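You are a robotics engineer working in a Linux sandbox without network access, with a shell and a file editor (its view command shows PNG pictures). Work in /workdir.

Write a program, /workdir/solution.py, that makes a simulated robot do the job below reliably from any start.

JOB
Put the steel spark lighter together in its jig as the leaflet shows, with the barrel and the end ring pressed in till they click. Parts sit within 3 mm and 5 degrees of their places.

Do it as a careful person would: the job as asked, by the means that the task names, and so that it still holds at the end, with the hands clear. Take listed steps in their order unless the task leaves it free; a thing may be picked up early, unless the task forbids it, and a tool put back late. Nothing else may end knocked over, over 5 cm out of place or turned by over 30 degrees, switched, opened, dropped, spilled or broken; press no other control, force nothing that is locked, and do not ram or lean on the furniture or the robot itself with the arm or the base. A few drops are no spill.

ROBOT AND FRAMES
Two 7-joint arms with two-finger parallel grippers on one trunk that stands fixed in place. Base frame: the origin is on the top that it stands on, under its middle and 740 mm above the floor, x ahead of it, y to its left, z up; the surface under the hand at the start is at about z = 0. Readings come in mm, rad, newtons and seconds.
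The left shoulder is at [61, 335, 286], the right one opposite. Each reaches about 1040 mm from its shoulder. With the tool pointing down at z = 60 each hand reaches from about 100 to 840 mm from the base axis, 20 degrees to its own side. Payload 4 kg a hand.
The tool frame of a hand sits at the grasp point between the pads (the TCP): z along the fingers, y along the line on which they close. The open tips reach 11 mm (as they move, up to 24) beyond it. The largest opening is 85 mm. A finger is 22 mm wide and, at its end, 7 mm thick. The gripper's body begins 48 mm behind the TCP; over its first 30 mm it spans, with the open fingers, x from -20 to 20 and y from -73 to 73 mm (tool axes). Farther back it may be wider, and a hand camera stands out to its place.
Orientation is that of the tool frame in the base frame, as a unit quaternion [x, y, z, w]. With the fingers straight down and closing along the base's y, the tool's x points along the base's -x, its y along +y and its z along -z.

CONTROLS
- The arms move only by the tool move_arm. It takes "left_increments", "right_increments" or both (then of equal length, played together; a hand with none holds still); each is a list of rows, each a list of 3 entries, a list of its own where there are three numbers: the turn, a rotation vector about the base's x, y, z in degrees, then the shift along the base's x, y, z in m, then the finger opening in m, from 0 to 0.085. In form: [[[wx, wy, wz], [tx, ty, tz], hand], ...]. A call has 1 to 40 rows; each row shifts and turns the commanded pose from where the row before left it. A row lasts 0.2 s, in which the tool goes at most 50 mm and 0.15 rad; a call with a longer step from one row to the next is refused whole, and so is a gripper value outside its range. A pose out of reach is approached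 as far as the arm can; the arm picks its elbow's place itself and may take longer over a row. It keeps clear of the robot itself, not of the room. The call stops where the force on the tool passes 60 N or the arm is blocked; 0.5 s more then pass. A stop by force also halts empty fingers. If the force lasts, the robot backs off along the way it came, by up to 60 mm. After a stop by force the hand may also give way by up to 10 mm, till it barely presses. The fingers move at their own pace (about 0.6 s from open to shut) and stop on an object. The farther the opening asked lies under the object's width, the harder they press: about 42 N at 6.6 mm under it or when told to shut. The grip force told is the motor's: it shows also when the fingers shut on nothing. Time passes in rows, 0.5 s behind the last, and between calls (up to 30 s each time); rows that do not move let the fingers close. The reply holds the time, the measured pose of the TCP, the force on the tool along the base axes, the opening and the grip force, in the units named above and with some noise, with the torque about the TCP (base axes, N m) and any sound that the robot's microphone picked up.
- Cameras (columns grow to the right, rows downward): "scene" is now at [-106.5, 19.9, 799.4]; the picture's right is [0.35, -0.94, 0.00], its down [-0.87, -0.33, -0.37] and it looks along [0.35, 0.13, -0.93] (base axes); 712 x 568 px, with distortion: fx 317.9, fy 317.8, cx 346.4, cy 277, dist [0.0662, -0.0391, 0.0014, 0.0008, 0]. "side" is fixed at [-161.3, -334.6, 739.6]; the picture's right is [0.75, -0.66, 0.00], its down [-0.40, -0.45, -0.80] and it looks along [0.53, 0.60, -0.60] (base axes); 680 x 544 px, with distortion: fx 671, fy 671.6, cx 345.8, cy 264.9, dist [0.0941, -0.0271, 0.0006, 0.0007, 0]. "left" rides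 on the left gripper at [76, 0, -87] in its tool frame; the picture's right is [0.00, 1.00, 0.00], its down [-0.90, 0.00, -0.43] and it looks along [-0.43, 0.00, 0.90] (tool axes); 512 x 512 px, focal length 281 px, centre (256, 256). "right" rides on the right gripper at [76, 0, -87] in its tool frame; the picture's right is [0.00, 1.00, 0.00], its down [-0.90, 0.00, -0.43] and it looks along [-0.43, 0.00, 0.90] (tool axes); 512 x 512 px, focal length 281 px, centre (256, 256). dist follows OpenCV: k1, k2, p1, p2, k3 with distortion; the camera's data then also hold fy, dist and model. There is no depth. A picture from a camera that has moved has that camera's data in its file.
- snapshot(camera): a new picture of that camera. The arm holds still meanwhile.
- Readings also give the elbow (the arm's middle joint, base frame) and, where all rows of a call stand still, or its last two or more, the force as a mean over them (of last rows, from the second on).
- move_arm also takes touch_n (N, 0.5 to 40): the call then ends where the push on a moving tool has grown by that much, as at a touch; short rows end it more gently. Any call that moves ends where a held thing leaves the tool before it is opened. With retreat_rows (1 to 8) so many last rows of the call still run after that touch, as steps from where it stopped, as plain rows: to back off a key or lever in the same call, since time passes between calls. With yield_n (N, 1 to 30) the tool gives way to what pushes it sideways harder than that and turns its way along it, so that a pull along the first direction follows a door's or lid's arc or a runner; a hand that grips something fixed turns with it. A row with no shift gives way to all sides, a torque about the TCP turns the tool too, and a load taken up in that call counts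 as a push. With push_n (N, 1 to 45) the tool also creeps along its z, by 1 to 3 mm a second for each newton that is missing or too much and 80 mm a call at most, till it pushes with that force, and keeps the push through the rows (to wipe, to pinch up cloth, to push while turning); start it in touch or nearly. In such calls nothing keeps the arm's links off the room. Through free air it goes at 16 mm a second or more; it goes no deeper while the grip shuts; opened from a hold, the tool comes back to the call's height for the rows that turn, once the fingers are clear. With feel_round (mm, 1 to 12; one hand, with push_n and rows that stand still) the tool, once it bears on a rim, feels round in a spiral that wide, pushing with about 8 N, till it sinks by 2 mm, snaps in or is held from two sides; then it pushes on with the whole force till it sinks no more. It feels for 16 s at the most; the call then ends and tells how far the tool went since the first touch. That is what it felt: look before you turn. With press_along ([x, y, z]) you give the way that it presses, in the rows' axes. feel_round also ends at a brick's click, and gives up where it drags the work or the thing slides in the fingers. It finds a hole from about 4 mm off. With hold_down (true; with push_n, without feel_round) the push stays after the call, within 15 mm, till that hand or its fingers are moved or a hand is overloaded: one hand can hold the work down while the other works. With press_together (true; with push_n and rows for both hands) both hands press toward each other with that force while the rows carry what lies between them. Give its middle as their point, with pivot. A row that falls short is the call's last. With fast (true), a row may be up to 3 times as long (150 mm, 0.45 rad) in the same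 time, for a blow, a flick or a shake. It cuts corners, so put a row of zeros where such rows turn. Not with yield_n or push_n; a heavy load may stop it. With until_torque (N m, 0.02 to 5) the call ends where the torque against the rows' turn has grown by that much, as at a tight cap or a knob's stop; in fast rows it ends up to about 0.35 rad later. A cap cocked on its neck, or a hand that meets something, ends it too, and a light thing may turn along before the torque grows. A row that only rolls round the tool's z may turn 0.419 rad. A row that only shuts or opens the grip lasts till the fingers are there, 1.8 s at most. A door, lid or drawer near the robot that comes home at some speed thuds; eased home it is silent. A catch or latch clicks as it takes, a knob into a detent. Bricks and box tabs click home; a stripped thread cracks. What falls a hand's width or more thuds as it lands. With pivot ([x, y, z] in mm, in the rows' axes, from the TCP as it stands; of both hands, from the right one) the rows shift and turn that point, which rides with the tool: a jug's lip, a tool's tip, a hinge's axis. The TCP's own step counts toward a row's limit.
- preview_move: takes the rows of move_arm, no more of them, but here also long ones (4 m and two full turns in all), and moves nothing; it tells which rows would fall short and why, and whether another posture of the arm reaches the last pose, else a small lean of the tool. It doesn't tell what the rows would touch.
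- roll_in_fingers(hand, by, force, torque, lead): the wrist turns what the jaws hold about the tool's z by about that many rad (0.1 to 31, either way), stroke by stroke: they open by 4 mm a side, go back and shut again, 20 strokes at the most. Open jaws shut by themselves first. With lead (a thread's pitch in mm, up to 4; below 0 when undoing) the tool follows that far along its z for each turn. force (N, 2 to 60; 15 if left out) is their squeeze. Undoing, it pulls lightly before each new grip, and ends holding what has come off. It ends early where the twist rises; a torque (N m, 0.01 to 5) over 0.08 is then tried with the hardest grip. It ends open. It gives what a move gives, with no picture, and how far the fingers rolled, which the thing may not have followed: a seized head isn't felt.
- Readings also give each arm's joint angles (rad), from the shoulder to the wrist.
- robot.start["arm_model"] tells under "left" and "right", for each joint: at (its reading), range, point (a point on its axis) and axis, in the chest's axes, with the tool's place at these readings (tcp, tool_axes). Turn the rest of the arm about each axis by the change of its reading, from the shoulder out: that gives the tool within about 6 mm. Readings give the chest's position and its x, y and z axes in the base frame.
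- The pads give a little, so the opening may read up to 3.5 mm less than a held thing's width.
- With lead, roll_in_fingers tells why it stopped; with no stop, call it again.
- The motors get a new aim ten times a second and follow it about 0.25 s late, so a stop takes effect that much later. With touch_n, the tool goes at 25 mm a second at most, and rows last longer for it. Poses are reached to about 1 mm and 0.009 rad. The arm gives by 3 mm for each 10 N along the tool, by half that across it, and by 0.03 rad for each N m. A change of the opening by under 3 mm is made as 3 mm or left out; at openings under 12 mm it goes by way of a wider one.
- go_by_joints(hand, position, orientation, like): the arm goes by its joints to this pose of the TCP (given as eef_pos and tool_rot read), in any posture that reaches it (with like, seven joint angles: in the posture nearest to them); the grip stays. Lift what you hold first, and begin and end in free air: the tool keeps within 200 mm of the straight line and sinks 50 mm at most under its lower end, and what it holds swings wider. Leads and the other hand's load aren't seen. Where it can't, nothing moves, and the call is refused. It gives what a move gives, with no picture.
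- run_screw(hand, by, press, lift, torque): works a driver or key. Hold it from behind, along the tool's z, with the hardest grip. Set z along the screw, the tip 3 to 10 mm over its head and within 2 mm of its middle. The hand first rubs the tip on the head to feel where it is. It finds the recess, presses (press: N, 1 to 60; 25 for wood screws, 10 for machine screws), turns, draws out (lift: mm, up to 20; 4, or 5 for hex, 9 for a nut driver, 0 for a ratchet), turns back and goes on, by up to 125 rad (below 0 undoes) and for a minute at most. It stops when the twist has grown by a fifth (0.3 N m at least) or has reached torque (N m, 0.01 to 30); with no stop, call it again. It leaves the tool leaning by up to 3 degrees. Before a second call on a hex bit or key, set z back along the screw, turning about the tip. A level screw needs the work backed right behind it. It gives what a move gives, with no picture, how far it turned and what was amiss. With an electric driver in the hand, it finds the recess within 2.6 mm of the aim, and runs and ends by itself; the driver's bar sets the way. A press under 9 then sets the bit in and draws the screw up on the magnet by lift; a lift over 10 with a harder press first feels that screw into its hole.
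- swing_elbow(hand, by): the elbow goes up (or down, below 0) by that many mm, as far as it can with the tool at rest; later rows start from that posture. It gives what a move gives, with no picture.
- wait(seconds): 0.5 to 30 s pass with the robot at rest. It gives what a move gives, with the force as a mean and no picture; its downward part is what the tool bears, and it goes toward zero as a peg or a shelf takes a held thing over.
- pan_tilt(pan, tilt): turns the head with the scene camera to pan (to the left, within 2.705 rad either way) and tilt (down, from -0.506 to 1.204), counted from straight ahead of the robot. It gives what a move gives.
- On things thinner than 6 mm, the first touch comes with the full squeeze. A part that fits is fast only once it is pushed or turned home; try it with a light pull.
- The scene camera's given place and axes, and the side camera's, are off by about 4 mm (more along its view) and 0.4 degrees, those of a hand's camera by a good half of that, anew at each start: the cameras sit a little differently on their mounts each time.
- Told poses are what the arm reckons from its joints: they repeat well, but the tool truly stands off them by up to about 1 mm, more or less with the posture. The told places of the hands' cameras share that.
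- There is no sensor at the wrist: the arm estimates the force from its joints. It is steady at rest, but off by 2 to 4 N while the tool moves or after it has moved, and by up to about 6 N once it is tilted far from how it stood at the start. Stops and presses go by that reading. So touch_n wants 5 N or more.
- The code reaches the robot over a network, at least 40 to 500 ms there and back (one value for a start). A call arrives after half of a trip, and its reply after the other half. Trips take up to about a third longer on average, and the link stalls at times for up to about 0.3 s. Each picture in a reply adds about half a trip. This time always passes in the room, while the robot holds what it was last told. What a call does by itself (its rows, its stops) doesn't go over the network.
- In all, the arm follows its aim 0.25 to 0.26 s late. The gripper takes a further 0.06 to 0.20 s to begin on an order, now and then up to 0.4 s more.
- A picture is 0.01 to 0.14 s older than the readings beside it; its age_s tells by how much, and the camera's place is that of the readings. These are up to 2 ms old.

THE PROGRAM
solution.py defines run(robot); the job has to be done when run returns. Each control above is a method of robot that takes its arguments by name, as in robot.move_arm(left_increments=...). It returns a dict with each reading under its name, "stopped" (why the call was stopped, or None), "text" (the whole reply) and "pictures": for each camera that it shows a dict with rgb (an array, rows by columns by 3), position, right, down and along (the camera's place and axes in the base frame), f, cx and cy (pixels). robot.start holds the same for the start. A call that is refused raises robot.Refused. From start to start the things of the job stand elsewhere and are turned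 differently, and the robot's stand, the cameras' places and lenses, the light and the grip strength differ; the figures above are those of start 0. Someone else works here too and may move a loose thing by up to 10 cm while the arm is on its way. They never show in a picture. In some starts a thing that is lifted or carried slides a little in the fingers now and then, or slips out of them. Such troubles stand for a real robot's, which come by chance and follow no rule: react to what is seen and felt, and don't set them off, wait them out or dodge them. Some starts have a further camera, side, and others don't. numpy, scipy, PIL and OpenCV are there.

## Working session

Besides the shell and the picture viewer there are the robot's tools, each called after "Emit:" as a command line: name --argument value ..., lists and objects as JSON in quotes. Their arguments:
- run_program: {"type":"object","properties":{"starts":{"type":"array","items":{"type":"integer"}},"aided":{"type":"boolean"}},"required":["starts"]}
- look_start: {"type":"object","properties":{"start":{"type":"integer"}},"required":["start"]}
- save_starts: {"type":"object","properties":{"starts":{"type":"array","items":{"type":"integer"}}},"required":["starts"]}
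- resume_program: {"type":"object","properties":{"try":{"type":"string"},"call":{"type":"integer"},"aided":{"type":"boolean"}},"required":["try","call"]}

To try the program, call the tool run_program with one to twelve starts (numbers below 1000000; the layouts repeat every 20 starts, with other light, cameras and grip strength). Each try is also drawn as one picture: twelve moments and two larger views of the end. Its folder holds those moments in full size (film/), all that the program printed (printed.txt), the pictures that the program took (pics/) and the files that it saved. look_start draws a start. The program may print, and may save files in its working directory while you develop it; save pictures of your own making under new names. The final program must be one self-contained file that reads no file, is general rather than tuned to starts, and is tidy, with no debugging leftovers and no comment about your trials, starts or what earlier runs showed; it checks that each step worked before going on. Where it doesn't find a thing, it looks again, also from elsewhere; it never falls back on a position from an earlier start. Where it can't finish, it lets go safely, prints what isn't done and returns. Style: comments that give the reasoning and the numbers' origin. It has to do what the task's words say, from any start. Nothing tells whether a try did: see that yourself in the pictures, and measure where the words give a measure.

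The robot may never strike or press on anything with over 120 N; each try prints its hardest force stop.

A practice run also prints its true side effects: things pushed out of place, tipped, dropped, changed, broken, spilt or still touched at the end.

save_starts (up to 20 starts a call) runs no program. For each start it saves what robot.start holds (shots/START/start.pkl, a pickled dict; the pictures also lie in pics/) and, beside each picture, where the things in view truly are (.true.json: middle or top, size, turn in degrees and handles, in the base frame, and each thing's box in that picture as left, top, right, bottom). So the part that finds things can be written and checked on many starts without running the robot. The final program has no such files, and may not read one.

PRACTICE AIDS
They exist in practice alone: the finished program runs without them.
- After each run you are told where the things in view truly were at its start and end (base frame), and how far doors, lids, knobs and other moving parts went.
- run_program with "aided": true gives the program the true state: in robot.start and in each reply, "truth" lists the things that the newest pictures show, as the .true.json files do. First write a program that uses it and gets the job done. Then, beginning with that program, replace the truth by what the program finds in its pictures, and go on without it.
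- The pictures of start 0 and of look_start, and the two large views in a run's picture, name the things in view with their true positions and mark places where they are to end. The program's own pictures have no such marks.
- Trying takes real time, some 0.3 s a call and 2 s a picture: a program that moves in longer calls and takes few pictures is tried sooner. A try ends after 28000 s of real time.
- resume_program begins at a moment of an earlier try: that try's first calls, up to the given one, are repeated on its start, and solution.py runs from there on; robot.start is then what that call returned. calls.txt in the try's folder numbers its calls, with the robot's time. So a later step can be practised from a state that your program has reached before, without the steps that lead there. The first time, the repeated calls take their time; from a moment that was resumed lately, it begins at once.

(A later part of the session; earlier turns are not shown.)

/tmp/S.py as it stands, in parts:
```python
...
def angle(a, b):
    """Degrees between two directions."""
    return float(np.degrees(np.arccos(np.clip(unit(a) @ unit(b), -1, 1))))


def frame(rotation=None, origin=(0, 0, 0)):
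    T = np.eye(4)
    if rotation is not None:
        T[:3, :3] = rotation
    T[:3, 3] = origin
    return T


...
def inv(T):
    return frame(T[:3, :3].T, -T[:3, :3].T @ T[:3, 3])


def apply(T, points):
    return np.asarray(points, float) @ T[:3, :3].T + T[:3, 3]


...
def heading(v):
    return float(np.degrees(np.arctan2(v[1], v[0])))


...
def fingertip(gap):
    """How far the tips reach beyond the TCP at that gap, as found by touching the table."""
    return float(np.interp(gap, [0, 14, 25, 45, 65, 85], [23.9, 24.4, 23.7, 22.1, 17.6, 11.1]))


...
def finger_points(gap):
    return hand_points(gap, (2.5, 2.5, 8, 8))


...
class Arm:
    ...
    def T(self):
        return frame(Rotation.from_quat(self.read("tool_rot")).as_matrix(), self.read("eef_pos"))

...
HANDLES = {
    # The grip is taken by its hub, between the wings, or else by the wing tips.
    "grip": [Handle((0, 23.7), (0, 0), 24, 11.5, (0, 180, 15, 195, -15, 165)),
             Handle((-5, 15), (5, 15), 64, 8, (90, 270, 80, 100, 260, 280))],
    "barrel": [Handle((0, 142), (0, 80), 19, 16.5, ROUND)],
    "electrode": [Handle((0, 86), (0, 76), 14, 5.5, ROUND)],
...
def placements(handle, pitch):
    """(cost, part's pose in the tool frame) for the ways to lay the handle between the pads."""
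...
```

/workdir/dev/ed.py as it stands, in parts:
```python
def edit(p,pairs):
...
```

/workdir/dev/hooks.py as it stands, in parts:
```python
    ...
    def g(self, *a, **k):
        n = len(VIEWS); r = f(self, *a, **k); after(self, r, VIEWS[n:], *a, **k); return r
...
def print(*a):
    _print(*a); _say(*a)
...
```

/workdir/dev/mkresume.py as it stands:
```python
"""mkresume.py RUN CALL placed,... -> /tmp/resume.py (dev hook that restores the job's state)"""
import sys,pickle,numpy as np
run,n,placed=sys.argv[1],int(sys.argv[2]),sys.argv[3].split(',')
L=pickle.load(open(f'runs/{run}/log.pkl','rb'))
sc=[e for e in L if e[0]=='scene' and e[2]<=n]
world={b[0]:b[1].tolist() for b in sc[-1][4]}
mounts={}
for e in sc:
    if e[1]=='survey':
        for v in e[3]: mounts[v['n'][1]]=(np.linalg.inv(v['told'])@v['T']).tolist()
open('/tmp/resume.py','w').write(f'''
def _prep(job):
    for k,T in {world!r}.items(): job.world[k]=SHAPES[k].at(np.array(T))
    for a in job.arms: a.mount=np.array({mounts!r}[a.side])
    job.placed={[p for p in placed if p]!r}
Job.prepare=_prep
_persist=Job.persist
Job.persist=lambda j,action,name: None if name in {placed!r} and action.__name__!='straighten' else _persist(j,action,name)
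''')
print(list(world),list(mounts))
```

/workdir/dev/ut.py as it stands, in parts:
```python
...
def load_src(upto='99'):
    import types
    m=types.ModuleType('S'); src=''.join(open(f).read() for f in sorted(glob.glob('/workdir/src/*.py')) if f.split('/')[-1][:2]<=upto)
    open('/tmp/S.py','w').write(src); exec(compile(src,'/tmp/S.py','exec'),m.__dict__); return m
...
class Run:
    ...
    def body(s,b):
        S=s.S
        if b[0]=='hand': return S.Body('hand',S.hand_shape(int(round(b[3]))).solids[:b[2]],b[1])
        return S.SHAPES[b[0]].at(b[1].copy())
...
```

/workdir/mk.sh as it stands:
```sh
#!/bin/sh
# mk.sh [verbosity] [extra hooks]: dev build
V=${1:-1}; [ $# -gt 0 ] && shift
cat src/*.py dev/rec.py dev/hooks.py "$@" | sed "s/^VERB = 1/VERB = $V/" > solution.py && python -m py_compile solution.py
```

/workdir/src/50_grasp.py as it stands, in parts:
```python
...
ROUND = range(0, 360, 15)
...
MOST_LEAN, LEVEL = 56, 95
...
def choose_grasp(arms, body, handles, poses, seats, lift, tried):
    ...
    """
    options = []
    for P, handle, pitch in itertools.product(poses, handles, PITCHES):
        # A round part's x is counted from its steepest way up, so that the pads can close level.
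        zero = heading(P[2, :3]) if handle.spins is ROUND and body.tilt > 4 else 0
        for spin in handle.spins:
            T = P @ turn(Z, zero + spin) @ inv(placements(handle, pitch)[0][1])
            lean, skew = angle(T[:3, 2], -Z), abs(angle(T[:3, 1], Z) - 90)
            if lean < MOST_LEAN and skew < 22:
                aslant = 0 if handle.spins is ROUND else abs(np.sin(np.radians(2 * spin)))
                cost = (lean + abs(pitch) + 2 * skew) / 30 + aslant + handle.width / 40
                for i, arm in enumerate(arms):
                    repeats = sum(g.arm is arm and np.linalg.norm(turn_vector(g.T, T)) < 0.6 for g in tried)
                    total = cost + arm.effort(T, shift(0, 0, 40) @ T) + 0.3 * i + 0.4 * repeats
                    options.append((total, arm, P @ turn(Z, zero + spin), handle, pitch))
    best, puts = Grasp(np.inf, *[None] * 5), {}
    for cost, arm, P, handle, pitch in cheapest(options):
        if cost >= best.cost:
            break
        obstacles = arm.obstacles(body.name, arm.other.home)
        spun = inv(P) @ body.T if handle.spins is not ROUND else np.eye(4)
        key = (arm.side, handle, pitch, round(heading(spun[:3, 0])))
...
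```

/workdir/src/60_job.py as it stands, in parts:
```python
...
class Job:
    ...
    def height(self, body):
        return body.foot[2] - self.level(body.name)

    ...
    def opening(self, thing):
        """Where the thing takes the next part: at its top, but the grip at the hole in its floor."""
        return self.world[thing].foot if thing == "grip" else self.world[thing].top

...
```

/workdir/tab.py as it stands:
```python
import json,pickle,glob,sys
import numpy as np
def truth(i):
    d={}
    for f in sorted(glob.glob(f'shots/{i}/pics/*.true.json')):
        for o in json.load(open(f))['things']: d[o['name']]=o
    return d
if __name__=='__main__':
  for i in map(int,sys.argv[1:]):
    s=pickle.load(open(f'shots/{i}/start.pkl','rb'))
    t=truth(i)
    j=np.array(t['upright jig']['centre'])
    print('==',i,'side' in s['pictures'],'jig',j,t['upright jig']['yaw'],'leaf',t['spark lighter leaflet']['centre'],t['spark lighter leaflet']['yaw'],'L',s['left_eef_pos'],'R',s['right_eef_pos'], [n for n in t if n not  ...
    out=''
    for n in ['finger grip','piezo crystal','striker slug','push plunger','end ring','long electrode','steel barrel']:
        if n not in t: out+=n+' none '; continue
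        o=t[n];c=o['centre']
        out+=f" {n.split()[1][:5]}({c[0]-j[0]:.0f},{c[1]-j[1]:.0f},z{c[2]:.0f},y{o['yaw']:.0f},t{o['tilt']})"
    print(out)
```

```bash
cd /workdir; cat > t40.py <<'EOF'
from dev.ut import *
S=load_src(); R=Run(S,'runs/046_start44')
calls={e[1]:e for e in R.L if e[0]=='call'}
for e in R.L:
    if e[0]=='scene' and e[1]=='inspect grip':
        print(e[2], {k:v for k,v in e[6]['grip'].items()}); g=[R.body(b) for b in e[4] if b[0]=='grip'][0]
        print('  fit middle',g.middle,'heading',S.heading(g.T[:3,0]))
        for n,side in ((85,'right'),(124,'left'),(146,'right'),(168,'right'),(56,'left')):
            if 0<n-e[2]<9:
                r=calls[n][4]; T=S.frame(S.Rotation.from_quat(r[side+'_tool_rot']).as_matrix(),r[side+'_eef_pos'])
                P=S.apply(S.inv(T)@g.T,np.array([[s*31.9,y,15.3] for s in(1,-1) for y in(-5,5)]))
                print('  call',n,'tip',S.fingertip(64),'\n',P, 'lowest',S.apply(T,S.finger_points(64))[:,2].min())
for h in S.HANDLES['grip'][1:]:
    for p in (45,135): 
        print(p,[(round(c,2),S.apply(H,np.array([[-5,0,15],[5,0,15]]))[:,[0,2]].round(1).tolist()) for c,H in S.placements(h,p)[:14]])
EOF
OMP_NUM_THREADS=1 python t40.py
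```

```text
49 {'name': 'finger grip', 'centre': [376.0, 187.0, 23.0], 'size': [65.0, 24.0, 24.0], 'yaw': -42.0, 'tilt': 0, 'foot_top_z': [11.0, 35.0]}
  fit middle [375.69 187.68  23.06] heading 137.68440168070305
  call 56 tip 17.825000000000003 
 [[  2.27 -32.4   11.02]
 [ -4.81 -32.38  18.09]
 [  2.26  31.4   10.84]
 [ -4.82  31.42  17.9 ]] lowest 15.143447427959575
79 {'name': 'finger grip', 'centre': [253.0, -141.0, 23.0], 'size': [65.0, 24.0, 24.0], 'yaw': 59.0, 'tilt': 180, 'foot_top_z': [11.0, 35.0]}
  fit middle [ 254.22 -141.43   23.4 ] heading 59.68790850733511
  call 85 tip 17.825000000000003 
 [[  2.34 -32.22  15.68]
 [  9.32 -30.49   8.73]
 [ -5.46  30.61  23.52]
 [  1.52  32.35  16.57]] lowest 12.272569131556228
101 {'name': 'finger grip', 'centre': [227.0, -131.0, 23.0], 'size': [65.0, 24.0, 24.0], 'yaw': -21.0, 'tilt': 180, 'foot_top_z': [11.0, 35.0]}
  fit middle [ 227.93 -131.14   22.83] heading 159.25931016960234
117 {'name': 'finger grip', 'centre': [233.0, -129.0, 23.0], 'size': [65.0, 24.0, 24.0], 'yaw': -81.0, 'tilt': 180, 'foot_top_z': [11.0, 35.0]}
  fit middle [ 234.06 -128.84   23.31] heading 99.02841354088308
  call 124 tip 17.825000000000003 
 [[ -3.31  31.78  16.14]
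 [-10.28  30.04   9.17]
 [  4.42 -31.05  24.08]
 [ -2.54 -32.79  17.12]] lowest 13.37043682948984
139 {'name': 'finger grip', 'centre': [205.0, -139.0, 23.0], 'size': [65.0, 24.0, 24.0], 'yaw': -161.0, 'tilt': 180, 'foot_top_z': [11.0, 35.0]}
  fit middle [ 205.75 -138.63   23.2 ] heading 18.9702669164178
  call 146 tip 17.825000000000003 
 [[  8.39  31.12  10.66]
 [  1.42  32.86  17.62]
 [  0.64 -31.7   18.68]
 [ -6.33 -29.95  25.64]] lowest 13.030414747466253
162 {'name': 'finger grip', 'centre': [248.0, -212.0, 23.0], 'size': [65.0, 24.0, 24.0], 'yaw': 83.0, 'tilt': 180, 'foot_top_z': [11.0, 35.0]}
  fit middle [ 249.21 -211.47   23.35] heading 83.21799790510913
  call 168 tip 17.825000000000003 
 [[ -1.22 -31.41  19.64]
 [  5.87 -31.44  12.59]
 [ -1.03  32.39  19.6 ]
 [  6.06  32.36  12.55]] lowest 12.613534957266666
187 {'name': 'finger grip', 'centre': [233.0, 172.0, 23.0], 'size': [65.0, 24.0, 24.0], 'yaw': -89.0, 'tilt': 90, 'foot_top_z': [6.0, 40.0]}
  fit middle [232.38 173.14  23.06] heading -89.37453008158539
204 {'name': 'finger grip', 'centre': [269.0, 172.0, 23.0], 'size': [65.0, 24.0, 24.0], 'yaw': -9.0, 'tilt': 90, 'foot_top_z': [5.0, 41.0]}
  fit middle [268.41 172.25  23.02] heading -9.538794779554125
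45 [(np.float64(0.18), [[3.0, 17.3], [-4.1, 10.3]]), (np.float64(0.24), [[6.0, 17.3], [-1.1, 10.3]]), (np.float64(0.48), [[0.0, 17.3], [-7.1, 10.3]]), (np.float64(0.55), [[9.0, 17.3], [1.9, 10.3]]), (np.float64(0.66), [[-3.0, 16.3], [-10.1, 9.3]]), (np.float64(0.71), [[6.0, 18.3], [-1.1, 11.3]]), (np.float64(0.74), [[3.0, 18.3], [-4.1, 11.3]]), (np.float64(1.01), [[9.0, 18.3], [1.9, 11.3]]), (np.float64(1.02), [[-3.0, 17.3], [-10.1, 10.3]]), (np.float64(1.04), [[0.0, 18.3], [-7.1, 11.3]]), (np.float64(1.2), [[6.0, 19.3], [-1.1, 12.3]]), (np.float64(1.21), [[12.0, 16.3], [4.9, 9.3]]), (np.float64(1.31), [[12.0, 17.3], [4.9, 10.3]]), (np.float64(1.31), [[3.0, 19.3], [-4.1, 12.3]])]
135 [(np.float64(0.18), [[-3.0, 17.3], [4.1, 10.3]]), (np.float64(0.24), [[-6.0, 17.3], [1.1, 10.3]]), (np.float64(0.48), [[0.0, 17.3], [7.1, 10.3]]), (np.float64(0.55), [[-9.0, 17.3], [-1.9, 10.3]]), (np.float64(0.66), [[3.0, 16.3], [10.1, 9.3]]), (np.float64(0.71), [[-6.0, 18.3], [1.1, 11.3]]), (np.float64(0.74), [[-3.0, 18.3], [4.1, 11.3]]), (np.float64(1.01), [[-9.0, 18.3], [-1.9, 11.3]]), (np.float64(1.02), [[3.0, 17.3], [10.1, 10.3]]), (np.float64(1.04), [[0.0, 18.3], [7.1, 11.3]]), (np.float64(1.2), [[-6.0, 19.3], [1.1, 12.3]]), (np.float64(1.21), [[-12.0, 16.3], [-4.9, 9.3]]), (np.float64(1.31), [[-12.0, 17.3], [-4.9, 10.3]]), (np.float64(1.31), [[-3.0, 19.3], [4.1, 12.3]])]
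```

```bash
cd /workdir; cat > t41.py <<'EOF'
from dev.ut import *
S=load_src()
for d in sorted(glob.glob('runs/0[234]*')):
    try: R=Run(S,d)
    except Exception: continue
    for e in R.L:
        if e[0]=='scene' and e[1]=='pick':
            for b in e[5]:
                if b[0]=='grip':
                    c=[x for x in R.L if x[0]=='call' and x[1]<=e[2] and 'left_finger_gap' in x[4]][-1][4]
                    side=min(('left','right'),key=lambda s:np.linalg.norm(np.array(c[s+'_eef_pos'])-b[1][:3,3]))
                    T=S.frame(S.Rotation.from_quat(c[side+'_tool_rot']).as_matrix(),c[side+'_eef_pos']); g=R.body(b)
                    a=S.angle(g.T[:3,0],T[:3,1]); 
                    print(d[5:],e[2],side,'gap %.1f'%c[side+'_finger_gap'],'tilt %.0f'%g.tilt,'wing-vs-pads %.0f'%min(a,180-a),'lean %.0f'%S.angle(T[:3,2],-S.Z),'skew %.0f'%(S.angle(T[:3,1],S.Z)-90))
EOF
OMP_NUM_THREADS=1 python t41.py | awk '$5>40 || $7>10'; cat t29.py
```

```text
023_start103 64 right gap 64.8 tilt 89 wing-vs-pads 0 lean 16 skew 12
023_start103 85 left gap 65.5 tilt 90 wing-vs-pads 10 lean 45 skew 1
027_start126 84 right gap 64.8 tilt 1 wing-vs-pads 0 lean 10 skew -0
030_start101 56 right gap 65.5 tilt 89 wing-vs-pads 10 lean 24 skew -1
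042_start213 54 right gap 65.6 tilt 90 wing-vs-pads 10 lean 11 skew -6
042_start213 75 right gap 65.6 tilt 90 wing-vs-pads 10 lean 45 skew 1
043_start42 59 left gap 64.8 tilt 0 wing-vs-pads 0 lean 35 skew -0
043_start42 82 right gap 65.5 tilt 90 wing-vs-pads 10 lean 10 skew 0
043_start42 102 right gap 65.5 tilt 89 wing-vs-pads 10 lean 44 skew -2
046_start44 58 left gap 64.9 tilt 0 wing-vs-pads 0 lean 45 skew -0
046_start44 108 left gap 23.5 tilt 179 wing-vs-pads 84 lean 0 skew -0
046_start44 170 right gap 64.9 tilt 180 wing-vs-pads 0 lean 45 skew 0
046_start44 194 right gap 65.6 tilt 90 wing-vs-pads 10 lean 2 skew 2
046_start44 213 left gap 65.6 tilt 89 wing-vs-pads 10 lean 44 skew 1
"""random drop poses: t29.py seed n [names]"""
from t9 import *
import itertools,os
def dropped(J,n,rng):
    w=J.world; b=w[n]; sh=S.SHAPES[n]
    others=[o for k,o in w.items() if k not in (n,'table')]
    for _ in range(200):
        mode=rng.choice(['lie','lie','lie','stand','flip'] if n not in S.RACKED else ['lie'])
        if mode=='flip' and n not in('ring','grip'): continue
        h=rng.uniform(0,360); R=S.turn(S.Z,h)@{'lie':S.turn(S.X,90),'stand':np.eye(4),'flip':S.turn(S.X,180)}[mode]
        p=b.middle+np.r_[rng.normal(0,25,2),0]
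        def at(p):
            o=sh.at(R); g=S.ground(w,p); return sh.at(S.shift(p[0]-o.middle[0],p[1]-o.middle[1],g-o.corners[:,2].min())@R)
        def hit(o): sk=o.skin(3); return min(q.distance(sk,1).min() for q in others)<-0.05
        o=at(p)
        if hit(o) or o.middle[2]>45: continue
        if mode=='lie':
            d=S.unit(np.cross(o.axis,S.Z))
            for k in range(int(rng.uniform(0,80))):
                o2=at(o.middle+d)
                if hit(o2) or o2.middle[2]>o.middle[2]+1:
                    if o2.middle[2]<o.middle[2]-1:
                        o2=at(o.middle+d*16)
                        if not hit(o2): o=o2; continue
                    break
                o=o2
        return o,mode
def job(a):
    seed,n=a; rng=np.random.default_rng(seed); i=int(rng.choice([k for k in range(20) if k not in (1,3,7,10)])); J=setup(i); w=J.world
    for m,st in S.STEPS.items():
        if m==n: break
        w.pop(m)
        if m not in S.HIDDEN: w[m]=S.SHAPES[m].at(J.seat(m,st.seat))
    b,mode=dropped(J,n,rng); w[n]=b; t=time.time(); A=J.arms
    l=S.apply(S.inv(w['leaflet'].T),b.middle)[0]; q=S.apply(S.inv(w['board'].T),b.middle)
    out=f'{seed} L{i} {n} {mode} h{S.heading(b.axis)%180:.0f} board {q.round(0)} leaf {l:.0f}:'
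    for rnd in range(4):
        b=w[n]
        for g,way in J.next_grasps(A,b):
            if g: break
        if not g: out+=' NONE'; break
        if not way: out+=f' direct({g.cost:.1f})'; break
        out+=f' {way.__name__}({g.cost:.1f},w{g.handle.width})'; del w[n]
        J.tried.append(g); g.arm.load=g.load; g.arm.handle=g.handle; T=J.best_rest(g.arm,[way]); g.arm.load=None
        o=g.load.at(T@g.load.T); o.T=S.shift(*rng.normal(0,1.5,2),0)@S.about(o.middle,S.turn(S.Z,rng.normal(0,3)))@o.T
        if n=='ring' and o.tilt>20 and way is S.lying: o.T=S.about(o.middle,S.swing(o.axis,o.axis*(1,1,0)))@o.T; o.T[2,3]+=11-o.corners[:,2].min()
        w[n]=o
    else: out+=' LOOP'
    return out+f' t{time.time()-t:.0f}'
if __name__=='__main__':
    s0,n=map(int,sys.argv[1:3]); names=sys.argv[3:] or list(S.STEPS)
    seeds=list(map(int,os.environ['SEEDS'].split())) if 'SEEDS' in os.environ else range(s0,s0+n)
    for k,s in enumerate(seeds): print(job((s,names[k%len(names)])),flush=True)
```

```bash
cd /workdir; cat > /tmp/e.py <<'EOF'
from dev.ed import edit
edit('src/50_grasp.py', [('''            if lean < MOST_LEAN and skew < 22:
                aslant = 0 if handle.spins is ROUND else abs(np.sin(np.radians(2 * spin)))
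''', '''            aslant = 0 if handle.spins is ROUND else abs(np.sin(np.radians(2 * spin)))
            # Aslant, the wing tips lie 11 mm apart on the pads; if the grip stands, the pads get too little below them for that.
            misses = aslant > 0.1 and handle.width > 60 and abs(body.tilt - 90) > 45
            if lean < MOST_LEAN and skew < 22 and not misses:
''')])
EOF
PYTHONPATH=. python /tmp/e.py; awk 'length>130' src/*.py; nproc; for s in 100 120 140 160; do (OMP_NUM_THREADS=1 timeout 500 python t29.py $s 12 grip > /tmp/o$s.txt 2>&1 &) ; done; sleep 420; cat /tmp/o1[0246]0.txt
```

```text
        return body.name == "plunger" and np.linalg.norm((body.foot - self.opening("barrel"))[:2]) < 10 and self.height(body) < 145
2
100 L16 grip flip h125 board [-82. 164.  23.] leaf -240: lying(12.1,w64) direct(8.4) t38
101 L6 grip flip h39 board [-96. 224.  23.] leaf -261: lying(13.3,w64) direct(7.2) t16
102 L11 grip lie h121 board [ -41. -195.   23.] leaf -198: direct(8.6) t1
103 L12 grip lie h171 board [-73. 151.  23.] leaf -243: direct(11.7) t3
104 L15 grip flip h159 board [-33. 103.  23.] leaf -176: <lambda>(0.9,w24) lying(11.9,w64) direct(9.0) t48
105 L6 grip stand h0 board [-61. 204.  23.] leaf -227: direct(2.6) t2
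106 L12 grip flip h105 board [-72. 208.  23.] leaf -242: lying(14.0,w64) direct(9.0) t24
107 L2 grip stand h0 board [-88.  -4.  23.] leaf -256: direct(1.5) t0
108 L0 grip flip h138 board [  1. 170.  23.] leaf -162: <lambda>(1.9,w24) lying(12.8,w64) direct(7.2) t35
109 L12 grip lie h33 board [-110.  220.   23.] leaf -280: direct(14.4) t1
110 L13 grip flip h94 board [-0. 80. 23.] leaf -164: <lambda>(2.3,w25) lying(12.4,w64) direct(8.3) t19
111 L11 grip lie h151 board [-120. -234.   23.] leaf -277: direct(8.6) t0
120 L8 grip flip h34 board [-155.  108.   12.] leaf -315: <lambda>(1.5,w24) lying(12.0,w64) direct(11.0) t39
121 L6 grip stand h0 board [-105.  178.   23.] leaf -270: direct(3.3) t2
122 L17 grip flip h153 board [108.  55.  23.] leaf -54: <lambda>(1.9,w25) lying(12.1,w64) direct(9.4) t47
123 L0 grip stand h0 board [-17. 205.  23.] leaf -180: direct(2.7) t1
124 L18 grip stand h0 board [ 78. 218.  23.] leaf -85: direct(1.2) t0
125 L11 grip flip h88 board [-116. -206.   23.] leaf -273: <lambda>(0.8,w24) lying(12.0,w64) direct(9.7) t51
126 L6 grip lie h127 board [-120.  214.   23.] leaf -285: direct(7.2) t1
127 L12 grip lie h165 board [-79. 176.  23.] leaf -249: <lambda>(1.0,w25) direct(7.5) t35
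128 L15 grip stand h0 board [-37. 117.  23.] leaf -181: direct(1.4) t0
129 L12 grip lie h174 board [-96. 172.  23.] leaf -266: <lambda>(1.0,w25) direct(7.5) t16
130 L15 grip lie h118 board [-89.  80.  23.] leaf -232: direct(9.7) t1
131 L11 grip lie h85 board [-120. -176.   23.] leaf -277: direct(12.8) t0
140 L14 grip stand h0 board [-96. -70.  23.] leaf -238: direct(2.0) t2
141 L9 grip stand h0 board [-113.   75.   23.] leaf -255: direct(2.2) t1
142 L0 grip lie h129 board [-102.  184.   23.] leaf -265: direct(7.2) t2
143 L18 grip lie h82 board [ 52. 269.  23.] leaf -112: lying(5.0,w64) direct(7.5) t29
144 L8 grip stand h0 board [-138.  141.   12.] leaf -300: direct(1.7) t1
145 L12 grip stand h0 board [-137.  193.   12.] leaf -307: direct(2.3) t1
146 L18 grip flip h46 board [ 97. 218.  23.] leaf -67: <lambda>(2.0,w64) lying(12.6,w64) lying(4.9,w64) direct(7.1) t83
147 L0 grip flip h12 board [-47. 189.  23.] leaf -211: <lambda>(1.9,w24) lying(12.7,w64) direct(9.7) t37
148 L2 grip lie h131 board [-57. -40.  23.] leaf -224: direct(14.0) t1
149 L6 grip lie h161 board [-102.  174.   23.] leaf -267: direct(10.0) t2
150 L12 grip lie h65 board [-120.  274.   23.] leaf -290: direct(10.8) t1
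151 L15 grip lie h40 board [-22. 106.  23.] leaf -165: direct(14.1) t1
160 L0 grip lie h122 board [-31. 231.  23.] leaf -194: direct(15.2) t2
161 L19 grip lie h170 board [-37.  75.  23.] leaf -196: direct(9.4) t2
162 L12 grip lie h174 board [-77. 180.  23.] leaf -247: direct(10.3) t3
163 L11 grip flip h100 board [ -88. -187.   23.] leaf -245: <lambda>(0.9,w24) lying(11.8,w64) direct(9.5) t67
164 L12 grip flip h77 board [-92. 201.  23.] leaf -263: <lambda>(1.2,w24) lying(14.1,w64) direct(9.1) t32
165 L13 grip lie h118 board [18. 86. 23.] leaf -146: <lambda>(4.0,w38) direct(9.0) t59
166 L18 grip stand h0 board [138. 238.  12.] leaf -26: direct(4.0) t4
167 L16 grip lie h144 board [-46. 223.  23.] leaf -207: direct(12.2) t0
168 L9 grip lie h35 board [-92.  40.  23.] leaf -236: direct(11.5) t1
169 L18 grip lie h4 board [144. 290.  12.] leaf -19: direct(6.7) t1
170 L16 grip lie h80 board [-120.  178.   23.] leaf -278: direct(9.8) t0
171 L16 grip lie h3 board [-93. 221.  23.] leaf -254: direct(12.3) t1
```

```bash
cd /workdir; cat > /tmp/e.py <<'EOF'
from dev.ed import edit
edit('src/60_job.py', [('''        return body.name == "plunger" and np.linalg.norm((body.foot - self.opening("barrel"))[:2]) < 10 and self.height(body) < 145
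''', '''        return (body.name == "plunger" and self.height(body) < 145
                and np.linalg.norm((body.foot - self.opening("barrel"))[:2]) < 10)
''')])
EOF
PYTHONPATH=. python /tmp/e.py; awk 'length>130' src/*.py; python dev/mkresume.py 046_start44 73 , && ./mk.sh 2 /tmp/resume.py
```

```text
['table', 'robot', 'board', 'leaflet', 'wall', 'jig', 'barrel', 'electrode', 'grip', 'plunger', 'ring', 'crystal', 'slug'] ['left', 'right']
```

Emit:
resume_program --try "046_start44" --call 73 --aided true

```text
start 44: the program ran to its end; ended at 928 s after 357 calls; force stops 0; side effects: none; picture: runs/048_start44/film.png
truly, at the start (base frame, mm): finger grip middle [376.0, 187.0, 23.0], turned -42.0 degrees; long electrode middle [368.0, 128.0, 54.0], turned -90.0 degrees; piezo crystal middle [229.0, 20.0, 20.0], turned -58.0 degrees; striker slug middle [441.0, -114.0, 7.0], turned 52.0 degrees; push plunger middle [381.0, -274.0, 37.0], turned 60.0 degrees; steel barrel middle [367.0, 68.0, 82.0], turned -90.0 degrees; end ring middle [259.0, -288.0, 17.0], turned -146.0 degrees; spark lighter leaflet middle [567.0, -14.0, 133.0], turned -90.0 degrees; upright jig middle [315.0, -30.0, 57.0], turned -90.0 degrees; spark lighter board middle [305.0, -30.0, 28.0], turned -90.0 degrees
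truly, at the end (base frame, mm): finger grip middle [315.0, -31.0, 109.0], turned -90.0 degrees; long electrode middle [316.0, -30.0, 72.0], turned -144.0 degrees; piezo crystal middle [315.0, -30.0, 124.0], turned -79.0 degrees; striker slug middle [315.0, -30.0, 140.0], turned -178.0 degrees; push plunger middle [316.0, -31.0, 173.0], turned 84.0 degrees; steel barrel middle [315.0, -31.0, 96.0], turned -61.0 degrees; end ring middle [315.0, -31.0, 165.0], turned -129.0 degrees
   #249 t=724 ['heard: thud', 'stopped in row 14 (left hand): the held thing left the tool; the commanded pose is now the measured one']
Setback with the plunger: the plunger slipped out of the fingers.
   #337 t=901 ['stopped in row 8 (left hand): the held thing left the tool; the commanded pose is now the measured one']
The lighter is put together, and the barrel and the ring have clicked.
END t=928 calls=357 cpu=94
```

```bash
cd /workdir; grep -v sight runs/048_start44/trace.txt | cut -c1-170; cat src/*.py > solution.py; python -m py_compile solution.py; cp solution.py dev/sol_v048.py; sed -n 1,232p solution.py
```

```text
#4 t181 survey 2 missing []
#10 t194 inspect grip left [ 254. -141.   23.] tilt 179 e[ 1.2 -0.4  0.4]/180
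#16 t220  pick left cost 0.9 lean 0 pitch 179 gap 24.1
#21 t237  set down left ['<lambda>'] F [-0.8  2.  -0.8]
#25 t242 inspect grip left [ 234. -130.   24.] tilt 179 e[ 0.6 -0.2  1.1]/180
#34 t262  pick left cost 12.1 lean 45 pitch 135 gap 64.9
#41 t288  set down left ['lying'] F [-2.3  0.4 -0.8]
#51 t313 inspect grip right [269. 170.  23.] tilt 89 e[-0.6  1.2 -0.4]/90
#61 t338  pick left cost 9.3 lean 54 pitch 35 gap 65.6
#78 t379  gate ('jig', 92) True h 87.1 F [-0.8  1.   4.6] looks 1
#91 t408 inspect barrel left [368.  68.  83.] tilt 0 e[0.8 0.4 1.1]/0
#97 t422  pick left cost 0.5 lean 0 pitch 0 gap 18.4
#111 t455  gate ('grip', 5) True h -70.7 F [-1.1  2.8  7. ] looks 1
#123 t475  press barrel ['heard: snap']
#129 t487 inspect electrode left [368. 128.  55.] tilt 1 e[-0.  -0.1  0.5]/1
#136 t507  pick right cost 1.3 lean 1 pitch 0 gap 13.9
#148 t531  gate ('barrel', 142) True h 135.0 F [ 1.9  0.  -0.9] looks 1
#155 t541  gate ('barrel', 66) True h 64.7 F [-0.2  0.4 -0.8] looks 2
#163 t557  bore electrode True 0.115
#168 t566 inspect crystal right [229.  21.  20.] tilt 0 e[-0.1  1.   0.1]/0
#174 t579  pick right cost 1.4 lean 10 pitch 10 gap 13.9
#189 t601  gate ('barrel', 142) True h 135.8 F [ 0.6 -1.2 -1.5] looks 3
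#197 t616  bore crystal True 0.680
#204 t632 inspect slug left [ 442. -113.    7.] tilt 0 e[0.6 0.8 0.4]/0
#210 t644  pick left cost 0.9 lean 0 pitch 0 gap 13.9
#227 t673  gate ('barrel', 142) True h 138.3 F [-0.5  1.4  0.2] looks 2
#235 t688  bore slug True 0.000
#241 t700 inspect plunger right [ 381. -273.   38.] tilt 0 e[0.2 0.8 1.2]/0
#248 t720  pick left cost 1.6 lean 10 pitch 10 gap 10.9
#249 t724    #249 t=724 ['heard: thud', 'stopped in row 14 (left hand): the held thing left the tool; the commanded pose is now the measured one']
#249 t724 Setback with the plunger: the plunger slipped out of the fingers.
#256 t736 survey 2 missing []
#262 t748 inspect plunger left [ 351. -161.   39.] tilt 0 e[1.1 0.2 1.5]/0
#268 t762  pick left cost 0.4 lean 0 pitch 0 gap 10.9
#283 t790  gate ('barrel', 142) True h 123.9 F [-1.   2.4 14.1] looks 2
#295 t814  press plunger []
#302 t829 inspect ring left [ 260. -288.   18.] tilt 0 e[1.1 0.1 0.8]/0
#308 t844  pick left cost 1.2 lean 0 pitch 0 gap 24.5
#320 t869  gate ('plunger', 168) True h 161.3 F [0.1 1.5 1.3] looks 1
#328 t882  gate ('barrel', 142) True h 135.5 F [0.6 1.2 3.6] looks 1
#337 t901    #337 t=901 ['stopped in row 8 (left hand): the held thing left the tool; the commanded pose is now the measured one']
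#340 t904  press ring ['heard: snap']
#342 t904  straighten looks 1 wing 0.0
#350 t904 The lighter is put together, and the barrel and the ring have clicked.
#357 t928 END t=928 calls=357 cpu=94
"""Put the steel spark lighter together in its jig, in the order of the leaflet:
grip, barrel (pressed till it clicks), electrode, crystal, slug, plunger, and
end ring (pressed till it clicks).

Things are found by their colour and measured by fitting their shapes to the
edges in the hand cameras' pictures. One hand takes a part and lowers it into its
place while the other watches from the side. Each step is checked by sight, touch
and sound; one that hasn't worked is tried again from a fresh look round.
"""

import collections
import contextlib
import functools
import itertools

import cv2
import numpy as np
from scipy.spatial.transform import Rotation

X, Y, Z = np.eye(3)


# --------------------------------------------------------------------------
# Frames (4 x 4 matrices, mm) and solids
# --------------------------------------------------------------------------

def unit(v):
    return v / np.maximum(np.linalg.norm(v, axis=-1, keepdims=True), 1e-9)


def angle(a, b):
    """Degrees between two directions."""
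    return float(np.degrees(np.arccos(np.clip(unit(a) @ unit(b), -1, 1))))


def frame(rotation=None, origin=(0, 0, 0)):
    T = np.eye(4)
    if rotation is not None:
        T[:3, :3] = rotation
    T[:3, 3] = origin
    return T


def shift(*offset):
    return frame(None, np.ravel(offset))


def turn(axis, degrees):
    return frame(Rotation.from_rotvec(unit(axis) * np.radians(degrees)).as_matrix())


def swing(a, b):
    """The shortest turn that takes direction a to direction b."""
    axis = np.cross(a, b)
    return turn(axis if np.linalg.norm(axis) > 1e-9 else X, angle(a, b))


def about(point, T):
    return shift(point) @ T @ shift(-np.asarray(point))


def inv(T):
    return frame(T[:3, :3].T, -T[:3, :3].T @ T[:3, 3])


def apply(T, points):
    return np.asarray(points, float) @ T[:3, :3].T + T[:3, 3]


def turn_vector(A, B):
    """The rotation vector (rad, base axes) that takes frame A's axes to B's."""
    return Rotation.from_matrix(B[:3, :3] @ A[:3, :3].T).as_rotvec()


def heading(v):
    return float(np.degrees(np.arctan2(v[1], v[0])))


def wrap(degrees, period=360):
    return (degrees + period / 2) % period - period / 2


def spaced(a, b, step):
    """Points about `step` apart on the segment from a to b, without its ends."""
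    n = max(1, int(np.linalg.norm(b - a) / step))
    return a + (np.arange(n)[:, None] + 0.5) / n * (b - a)


class Solid:
    """An anticlockwise outline, turned about z (r, z) or drawn along y (x, z).

    `marks` lists the corners of the outline that show as edges in a picture,
    `colour` names the colour class that the solid has, if it has one.
    """

    def __init__(self, outline, y=None, marks=None, colour=None):
        self.outline = np.array(outline, float)
        self.y = y
        self.marks = range(len(outline)) if marks is None else marks
        self.colour = colour
        (u0, z0), (u1, z1) = self.outline.min(0), self.outline.max(0)
        self.low = np.array([u0, y[0], z0] if y else [-u1, -u1, z0])
        self.high = np.array([u1, y[1], z1] if y else [u1, u1, z1])
        self.corners = np.vstack([[(u, y[0], z), (u, y[1], z)] if y else circle(u, z, 2.5)[0] for u, z in self.outline])

    def sides(self):
        return zip(self.outline, np.roll(self.outline, -1, 0))

    def distance(self, points, reach):
        """Signed distance of each point; anything beyond `reach` reads as `reach`."""
        result = np.full(len(points), float(reach))
        near = np.all((points > self.low - reach) & (points < self.high + reach), 1)
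        if not near.any():
            return result
        x, y, z = points[near].T
        u = x if self.y else np.hypot(x, y)
        squared, inside = np.full(len(u), np.inf), np.zeros(len(u), bool)
        for (u0, z0), (u1, z1) in self.sides():
            if not self.y and u0 == u1 == 0:
                continue
            du, dz = u1 - u0, z1 - z0
            t = np.clip(((u - u0) * du + (z - z0) * dz) / (du * du + dz * dz), 0, 1)
            squared = np.minimum(squared, (u - u0 - t * du) ** 2 + (z - z0 - t * dz) ** 2)
            if dz:
                inside ^= ((z0 > z) != (z1 > z)) & (u < u0 + (z - z0) * du / dz)
        d = np.sqrt(squared) * np.where(inside, -1, 1)
        if self.y:
            side = np.maximum(self.y[0] - y, y - self.y[1])
            d = np.where((d > 0) & (side > 0), np.hypot(d, side), np.maximum(d, side))
        result[near] = np.minimum(d, reach)
        return result

    def skin(self, step):
        """Points on the surface, about `step` apart, the corners among them."""
        profile = np.vstack([np.vstack([a, spaced(a, b, step)]) for a, b in self.sides()])
        if self.y:
            xs, ys, zs = (np.linspace(a, b, 2 + int((b - a) / step)) for a, b in zip(self.low, self.high))
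            ends = np.array(list(itertools.product(xs[1:-1], self.y, zs[1:-1]))).reshape(-1, 3)
            return np.vstack([[(u, y, z) for u, z in profile for y in ys], ends[self.distance(ends, 1) <= 0]])
        return np.vstack([circle(r, z, step)[0] for r, z in profile if r > 0])

    def edges(self, eye, step):
        """Points and tangents of the creases and of the outline as seen from `eye`."""
        curves, lines = [], []
        if self.y:
            for a, b in self.sides():
                lines += [((a[0], y, a[1]), (b[0], y, b[1])) for y in self.y if len(self.marks)]
            for u, z in self.outline[list(self.marks)]:
                lines.append(((u, self.y[0], z), (u, self.y[1], z)))
        else:
            curves = [circle(r, z, step) for r, z in self.outline[list(self.marks)] if r > 0]
            for (r0, z0), (r1, z1) in self.sides():
                if z1 - z0 < 2 or r0 == 0:
                    continue
                # The sight line grazes a cone where it stands square to its normal.
                grazing = (r0 + (r1 - r0) / (z1 - z0) * (eye[2] - z0)) / max(np.hypot(*eye[:2]), 1e-6)
                if abs(grazing) < 1:
                    for a in np.arctan2(eye[1], eye[0]) + np.arccos(grazing) * np.array([-1, 1]):
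                        c, s = np.cos(a), np.sin(a)
                        lines.append(((r0 * c, r0 * s, z0), (r1 * c, r1 * s, z1)))
        for a, b in np.array(lines, float):
            points = spaced(a, b, step)
            curves.append((points, np.tile(unit(b - a), (len(points), 1))))
        return curves


def circle(r, z, step):
    a = np.linspace(0, 2 * np.pi, max(8, int(2 * np.pi * r / step)), endpoint=False)
    c, s = np.cos(a), np.sin(a)
    return np.c_[r * c, r * s, z + 0 * a], np.c_[-s, c, 0 * a]


def box(x, y, z, **options):
    return Solid([(x[0], z[0]), (x[1], z[0]), (x[1], z[1]), (x[0], z[1])], sorted(y), **options)


def rod(r, z, **options):
    return Solid([(0, z[0]), (r, z[0]), (r, z[1]), (0, z[1])], **options)


class Body:
    """Solids at a pose in the base frame."""

    def __init__(self, name, solids, T=None):
        self.name, self.solids = name, solids
        self.T = np.eye(4) if T is None else T
        self.low = np.min([s.low for s in solids], 0)
        self.high = np.max([s.high for s in solids], 0)

    def at(self, T):
        return Body(self.name, self.solids, T)

    @property
    def foot(self):
        return self.T[:3, 3]

    @property
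    def axis(self):
        return self.T[:3, 2]

    @property
    def middle(self):
        return apply(self.T, (self.low + self.high) / 2)

    @property
    def top(self):
        return apply(self.T, (0, 0, self.high[2]))

    @property
    def tilt(self):
        return angle(self.axis, Z)

    @property
    def corners(self):
        return apply(self.T, np.vstack([s.corners for s in self.solids]))

    def skin(self, step):
        return apply(self.T, np.vstack([s.skin(step) for s in self.solids]))

    def distance(self, points, reach):
        local = apply(inv(self.T), points)
        result = np.full(len(points), float(reach))
        near = np.all((local > self.low - reach) & (local < self.high + reach), 1)
        if near.any():
            result[near] = np.min([s.distance(local[near], reach) for s in self.solids], 0)
        return result


# --------------------------------------------------------------------------
# The kit and the robot. All sizes (mm) are measured in close hand-camera
# pictures. A part's origin is the middle of its foot, z runs up its axis.
# --------------------------------------------------------------------------
```

Emit:
run_program --starts '[300,301]'

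```text
start 300: the program ran to its end; ended at 601 s after 319 calls; force stops 0; side effects: none; picture: runs/049_start300/film.png
truly, at the start (base frame, mm): finger grip middle [256.0, 320.0, 23.0], turned 69.0 degrees; long electrode middle [368.0, 278.0, 54.0], turned -90.0 degrees; piezo crystal middle [212.0, 205.0, 20.0], turned -92.0 degrees; striker slug middle [419.0, 83.0, 18.0], turned 100.0 degrees; push plunger middle [439.0, -81.0, 26.0], turned 89.0 degrees; steel barrel middle [367.0, 218.0, 82.0], turned -90.0 degrees; end ring middle [265.0, 197.0, 17.0], turned -124.0 degrees; upright jig middle [315.0, 120.0, 57.0], turned -90.0 degrees; spark lighter leaflet middle [565.0, 120.0, 133.0], turned -90.0 degrees; spark lighter board middle [305.0, 120.0, 28.0], turned -90.0 degrees
truly, at the end (base frame, mm): finger grip middle [316.0, 121.0, 109.0], turned 90.0 degrees; long electrode middle [315.0, 121.0, 72.0], turned -116.0 degrees; piezo crystal middle [316.0, 121.0, 124.0], turned -99.0 degrees; striker slug middle [316.0, 121.0, 140.0], turned 118.0 degrees; push plunger middle [316.0, 121.0, 173.0], turned 104.0 degrees; steel barrel middle [316.0, 121.0, 96.0], turned -135.0 degrees; end ring middle [316.0, 121.0, 165.0], turned -137.0 degrees
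The lighter is put together, and the barrel and the ring have clicked.

start 301: the program ran to its end; ended at 804 s after 361 calls; force stops 0; side effects: none; picture: runs/049_start301/film.png
truly, at the start (base frame, mm): finger grip middle [208.0, 187.0, 12.0], turned 90.0 degrees; long electrode middle [418.0, 178.0, 54.0], turned -90.0 degrees; piezo crystal middle [486.0, 68.0, 9.0], turned -84.0 degrees; striker slug middle [374.0, -244.0, 18.0], turned 158.0 degrees; push plunger middle [380.0, -54.0, 37.0], turned 80.0 degrees; steel barrel middle [417.0, 118.0, 82.0], turned -90.0 degrees; end ring middle [290.0, -167.0, 17.0], turned 58.0 degrees; upright jig middle [365.0, 20.0, 57.0], turned -90.0 degrees; spark lighter leaflet middle [617.0, 28.0, 133.0], turned -89.0 degrees; spark lighter board middle [355.0, 20.0, 28.0], turned -90.0 degrees
truly, at the end (base frame, mm): finger grip middle [365.0, 20.0, 109.0], turned -91.0 degrees; long electrode middle [365.0, 20.0, 72.0], turned -114.0 degrees; piezo crystal middle [365.0, 21.0, 124.0], turned 155.0 degrees; striker slug middle [365.0, 20.0, 140.0], turned 148.0 degrees; push plunger middle [366.0, 20.0, 173.0], turned 108.0 degrees; steel barrel middle [365.0, 20.0, 96.0], turned -77.0 degrees; end ring middle [365.0, 20.0, 165.0], turned 57.0 degrees
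Setback with the grip: the grip didn't end in its place.
The lighter is put together, and the barrel and the ring have clicked.
```

Emit:
run_program --starts '[302,303]'

```text
start 302: the program ran to its end; ended at 810 s after 371 calls; force stops 0; side effects: none; picture: runs/050_start302/film.png
truly, at the start (base frame, mm): finger grip middle [218.0, 72.0, 23.0], turned -31.0 degrees; long electrode middle [367.0, 278.0, 54.0], turned -90.0 degrees; piezo crystal middle [243.0, -33.0, 20.0], turned 150.0 degrees; striker slug middle [436.0, 93.0, 7.0], turned -175.0 degrees; push plunger middle [421.0, 137.0, 37.0], turned -18.0 degrees; steel barrel middle [367.0, 218.0, 82.0], turned -90.0 degrees; end ring middle [199.0, -38.0, 17.0], turned -175.0 degrees; spark lighter leaflet middle [569.0, 106.0, 133.0], turned -91.0 degrees; upright jig middle [315.0, 120.0, 57.0], turned -90.0 degrees; spark lighter board middle [305.0, 120.0, 28.0], turned -90.0 degrees
truly, at the end (base frame, mm): finger grip middle [315.0, 120.0, 109.0], turned -90.0 degrees; long electrode middle [315.0, 120.0, 72.0], turned -135.0 degrees; piezo crystal middle [315.0, 119.0, 124.0], turned 118.0 degrees; striker slug middle [315.0, 120.0, 140.0], turned 73.0 degrees; push plunger middle [315.0, 120.0, 173.0], turned -61.0 degrees; steel barrel middle [315.0, 120.0, 96.0], turned -134.0 degrees; end ring middle [315.0, 120.0, 165.0], turned -161.0 degrees
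Setback with the crystal: the crystal is no longer where it was.
The lighter is put together, and the barrel and the ring have clicked.

start 303: the program ran to its end; ended at 846 s after 263 calls; force stops 0; side effects: none; picture: runs/050_start303/film.png
truly, at the start (base frame, mm): finger grip middle [494.0, 193.0, 12.0], turned -90.0 degrees; long electrode middle [418.0, 178.0, 54.0], turned -90.0 degrees; piezo crystal middle [290.0, 9.0, 20.0], turned -53.0 degrees; striker slug middle [343.0, -188.0, 18.0], turned 151.0 degrees; push plunger middle [439.0, -173.0, 37.0], turned -172.0 degrees; steel barrel middle [417.0, 118.0, 82.0], turned -90.0 degrees; end ring middle [367.0, 118.0, 17.0], turned 92.0 degrees; spark lighter leaflet middle [603.0, 50.0, 133.0], turned -90.0 degrees; upright jig middle [365.0, 20.0, 57.0], turned -90.0 degrees; spark lighter board middle [355.0, 20.0, 28.0], turned -90.0 degrees
truly, at the end (base frame, mm): finger grip middle [494.0, 193.0, 12.0], turned -90.0 degrees; long electrode middle [418.0, 178.0, 54.0], turned -90.0 degrees; piezo crystal middle [290.0, 9.0, 20.0], turned -53.0 degrees; striker slug middle [343.0, -188.0, 18.0], turned 151.0 degrees; push plunger middle [439.0, -173.0, 37.0], turned -172.0 degrees; steel barrel middle [417.0, 118.0, 82.0], turned -90.0 degrees; end ring middle [367.0, 118.0, 17.0], turned 92.0 degrees
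Setback with the grip: no grasp reaches the grip.
Setback with the grip: no grasp reaches the grip.
Setback with the grip: no grasp reaches the grip.
Setback with the grip: no grasp reaches the grip.
Setback with the grip: no grasp reaches the grip.
Setback with the grip: no grasp reaches the grip.
Setback with the grip: no grasp reaches the grip.
Setback with the grip: no grasp reaches the grip.
Not done: the grip couldn't be put in its place. Not in the jig: grip, barrel, electrode, crystal, slug, plunger, ring.
```

```bash
cd /workdir; ls runs/050_start303 runs/050_start303/pics | head -60; head -70 runs/050_start303/calls.txt | tail -32; ls runs | grep -E 'start(3|23|63|103|203)$'; cat t9.py | head -50
```

```text
runs/050_start303:
calls.txt
film
film.png
pics
printed.txt
solution.py

runs/050_start303/pics:
000_left.json
000_left.png
000_right.json
000_right.png
000_scene.json
000_scene.png
000_side.json
000_side.png
014_left.json
014_left.png
016_right.json
016_right.png
027_left.json
027_left.png
031_left.json
031_left.png
035_left.json
035_left.png
042_right.json
042_right.png
047_right.json
047_right.png
052_right.json
052_right.png
060_left.json
060_left.png
062_right.json
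062_right.png
071_right.json
071_right.png
074_right.json
074_right.png
081_left.json
081_left.png
084_right.json
084_right.png
093_right.json
093_right.png
095_right.json
095_right.png
105_left.json
105_left.png
107_right.json
107_right.png
116_right.json
116_right.png
118_right.json
118_right.png
125_left.json
125_left.png
127_right.json
39 88.7 s snapshot
40 92.3 s move_arm
41 95.0 s move_arm
42 97.9 s move_arm
43 101.5 s move_arm
44 101.7 s snapshot
45 105.4 s move_arm
46 105.6 s snapshot
47 115.6 s move_arm
48 118.7 s move_arm
49 121.2 s move_arm
50 123.7 s move_arm
51 125.2 s swing_elbow
52 128.0 s move_arm
53 128.2 s snapshot
54 131.1 s move_arm
55 131.3 s snapshot
56 135.1 s move_arm
57 137.6 s move_arm
58 140.1 s move_arm
59 142.8 s move_arm
60 146.4 s move_arm
61 146.6 s snapshot
62 150.3 s move_arm
63 150.5 s snapshot
64 156.2 s move_arm
65 159.3 s move_arm
66 161.8 s move_arm
67 164.4 s move_arm
68 165.8 s swing_elbow
69 169.3 s move_arm
70 169.5 s snapshot
010_start23
017_start63
023_start103
036_start203
from dev.ut import *
import time,sys
S=load_src()
from tab import truth
from multiprocessing import Pool
KEY={'finger grip':'grip','long electrode':'electrode','piezo crystal':'crystal','striker slug':'slug','push plunger':'plunger','steel barrel':'barrel','end ring':'ring'}
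class Rb: pass
def setup(i):
    t=truth(i); r=Rb(); r.start=pickle.load(open(f'shots/{i}/start.pkl','rb')); J=S.Job(r); w=J.world
    j=np.array(t['upright jig']['centre'])*[1,1,0]
    w['jig']=S.SHAPES['jig'].at(S.shift(j+[0,0,11])); w['board']=S.SHAPES['board'].at(S.shift(j-[10,0,0]))
    o=t['spark lighter leaflet']; w['leaflet']=S.SHAPES['leaflet'].at(S.shift(np.array(o['centre'])*[1,1,0])@S.turn(S.Z,o['yaw']+90)@S.shift(-96.5,0,0)); w['wall']=S.SHAPES['wall'].at(w['leaflet'].T)
    for k,n in KEY.items():
        o=t[k]; c=np.array(o['centre'],float); R=S.turn(S.Z,o['yaw']); sh=S.SHAPES[n]
        if o['tilt']>5 and o['tilt']<175:
            if n=='plunger': R=S.turn(S.Y,o['tilt'])
            if n=='grip': R=S.turn(S.Z,o['yaw'])@S.turn(S.X,-90)@S.turn(S.Z,-11)
            if n=='ring':
                d=c-w['board'].foot; h=(0 if d[0]>0 else 180) if abs(d[0])>110 else (90 if d[1]>0 else 270)
                R=S.turn(S.Z,h)@S.turn(S.Y,o['tilt'])
        w[n]=sh.at(S.shift(c)@R@S.shift(0,0,-sh.high[2]/2))
    if i in(1,3,7,10): n='grip' if i<4 else 'plunger'; w[n].T=pickle.load(open(f'/tmp/pose{i}.pkl','rb')); w[n].T[2,3]-=w[n].corners[:,2].min()
    return J
def job(i):
    J=setup(i); w=J.world; out=f'{i}:'
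    for n,st in S.STEPS.items():
        t=time.time(); b=w[n]
        try: arm,P=S.close_views(J.arms,b)
        except S.Setback as e: out+=f'\n   {n} NOVIEW'; arm=J.arms[0]
        t1=time.time()
        A=[arm,arm.other]; H=S.HANDLES[n]
        g=S.choose_grasp(A,b,H,lambda l:J.seats(n),st.mouth+S.HOVER-st.let_go); mode=''
        if not g: sp=S.free_spots(w,n); g=S.choose_grasp(A,b,H,lambda l:S.rests(l,sp,False),40); mode='STAND '
        if not g: g=S.choose_grasp(A,b,H[-1:],lambda l:S.rests(l,sp,True),40); mode='LIE '
        if not g: out+=f'\n   {n} NONE {time.time()-t:.0f}s'
        elif g.cost>2.2 or mode or time.time()-t>4:
            out+=f'\n   {n} {mode}{g.arm.side}{"*" if g.arm is not arm else ""} cost {g.cost:.1f} lean {S.angle(g.T[:3,2],-S.Z):.0f} pitch {S.angle(g.load.axis,-S.Z):.0f} top {g.load.top-[0,0,S.fingertip(g.width)]} open {g.opening} strain {g.arm.strain(g.T):.2f} t {t1-t:.1f}+{time.time()-t1:.1f}'
        del w[n]
        if n not in S.HIDDEN: w[n]=S.SHAPES[n].at(J.seat(n,st.seat))
    return out
if __name__=='__main__':
    for o in Pool(2).map(job,list(map(int,sys.argv[1:]))): print(o)
```

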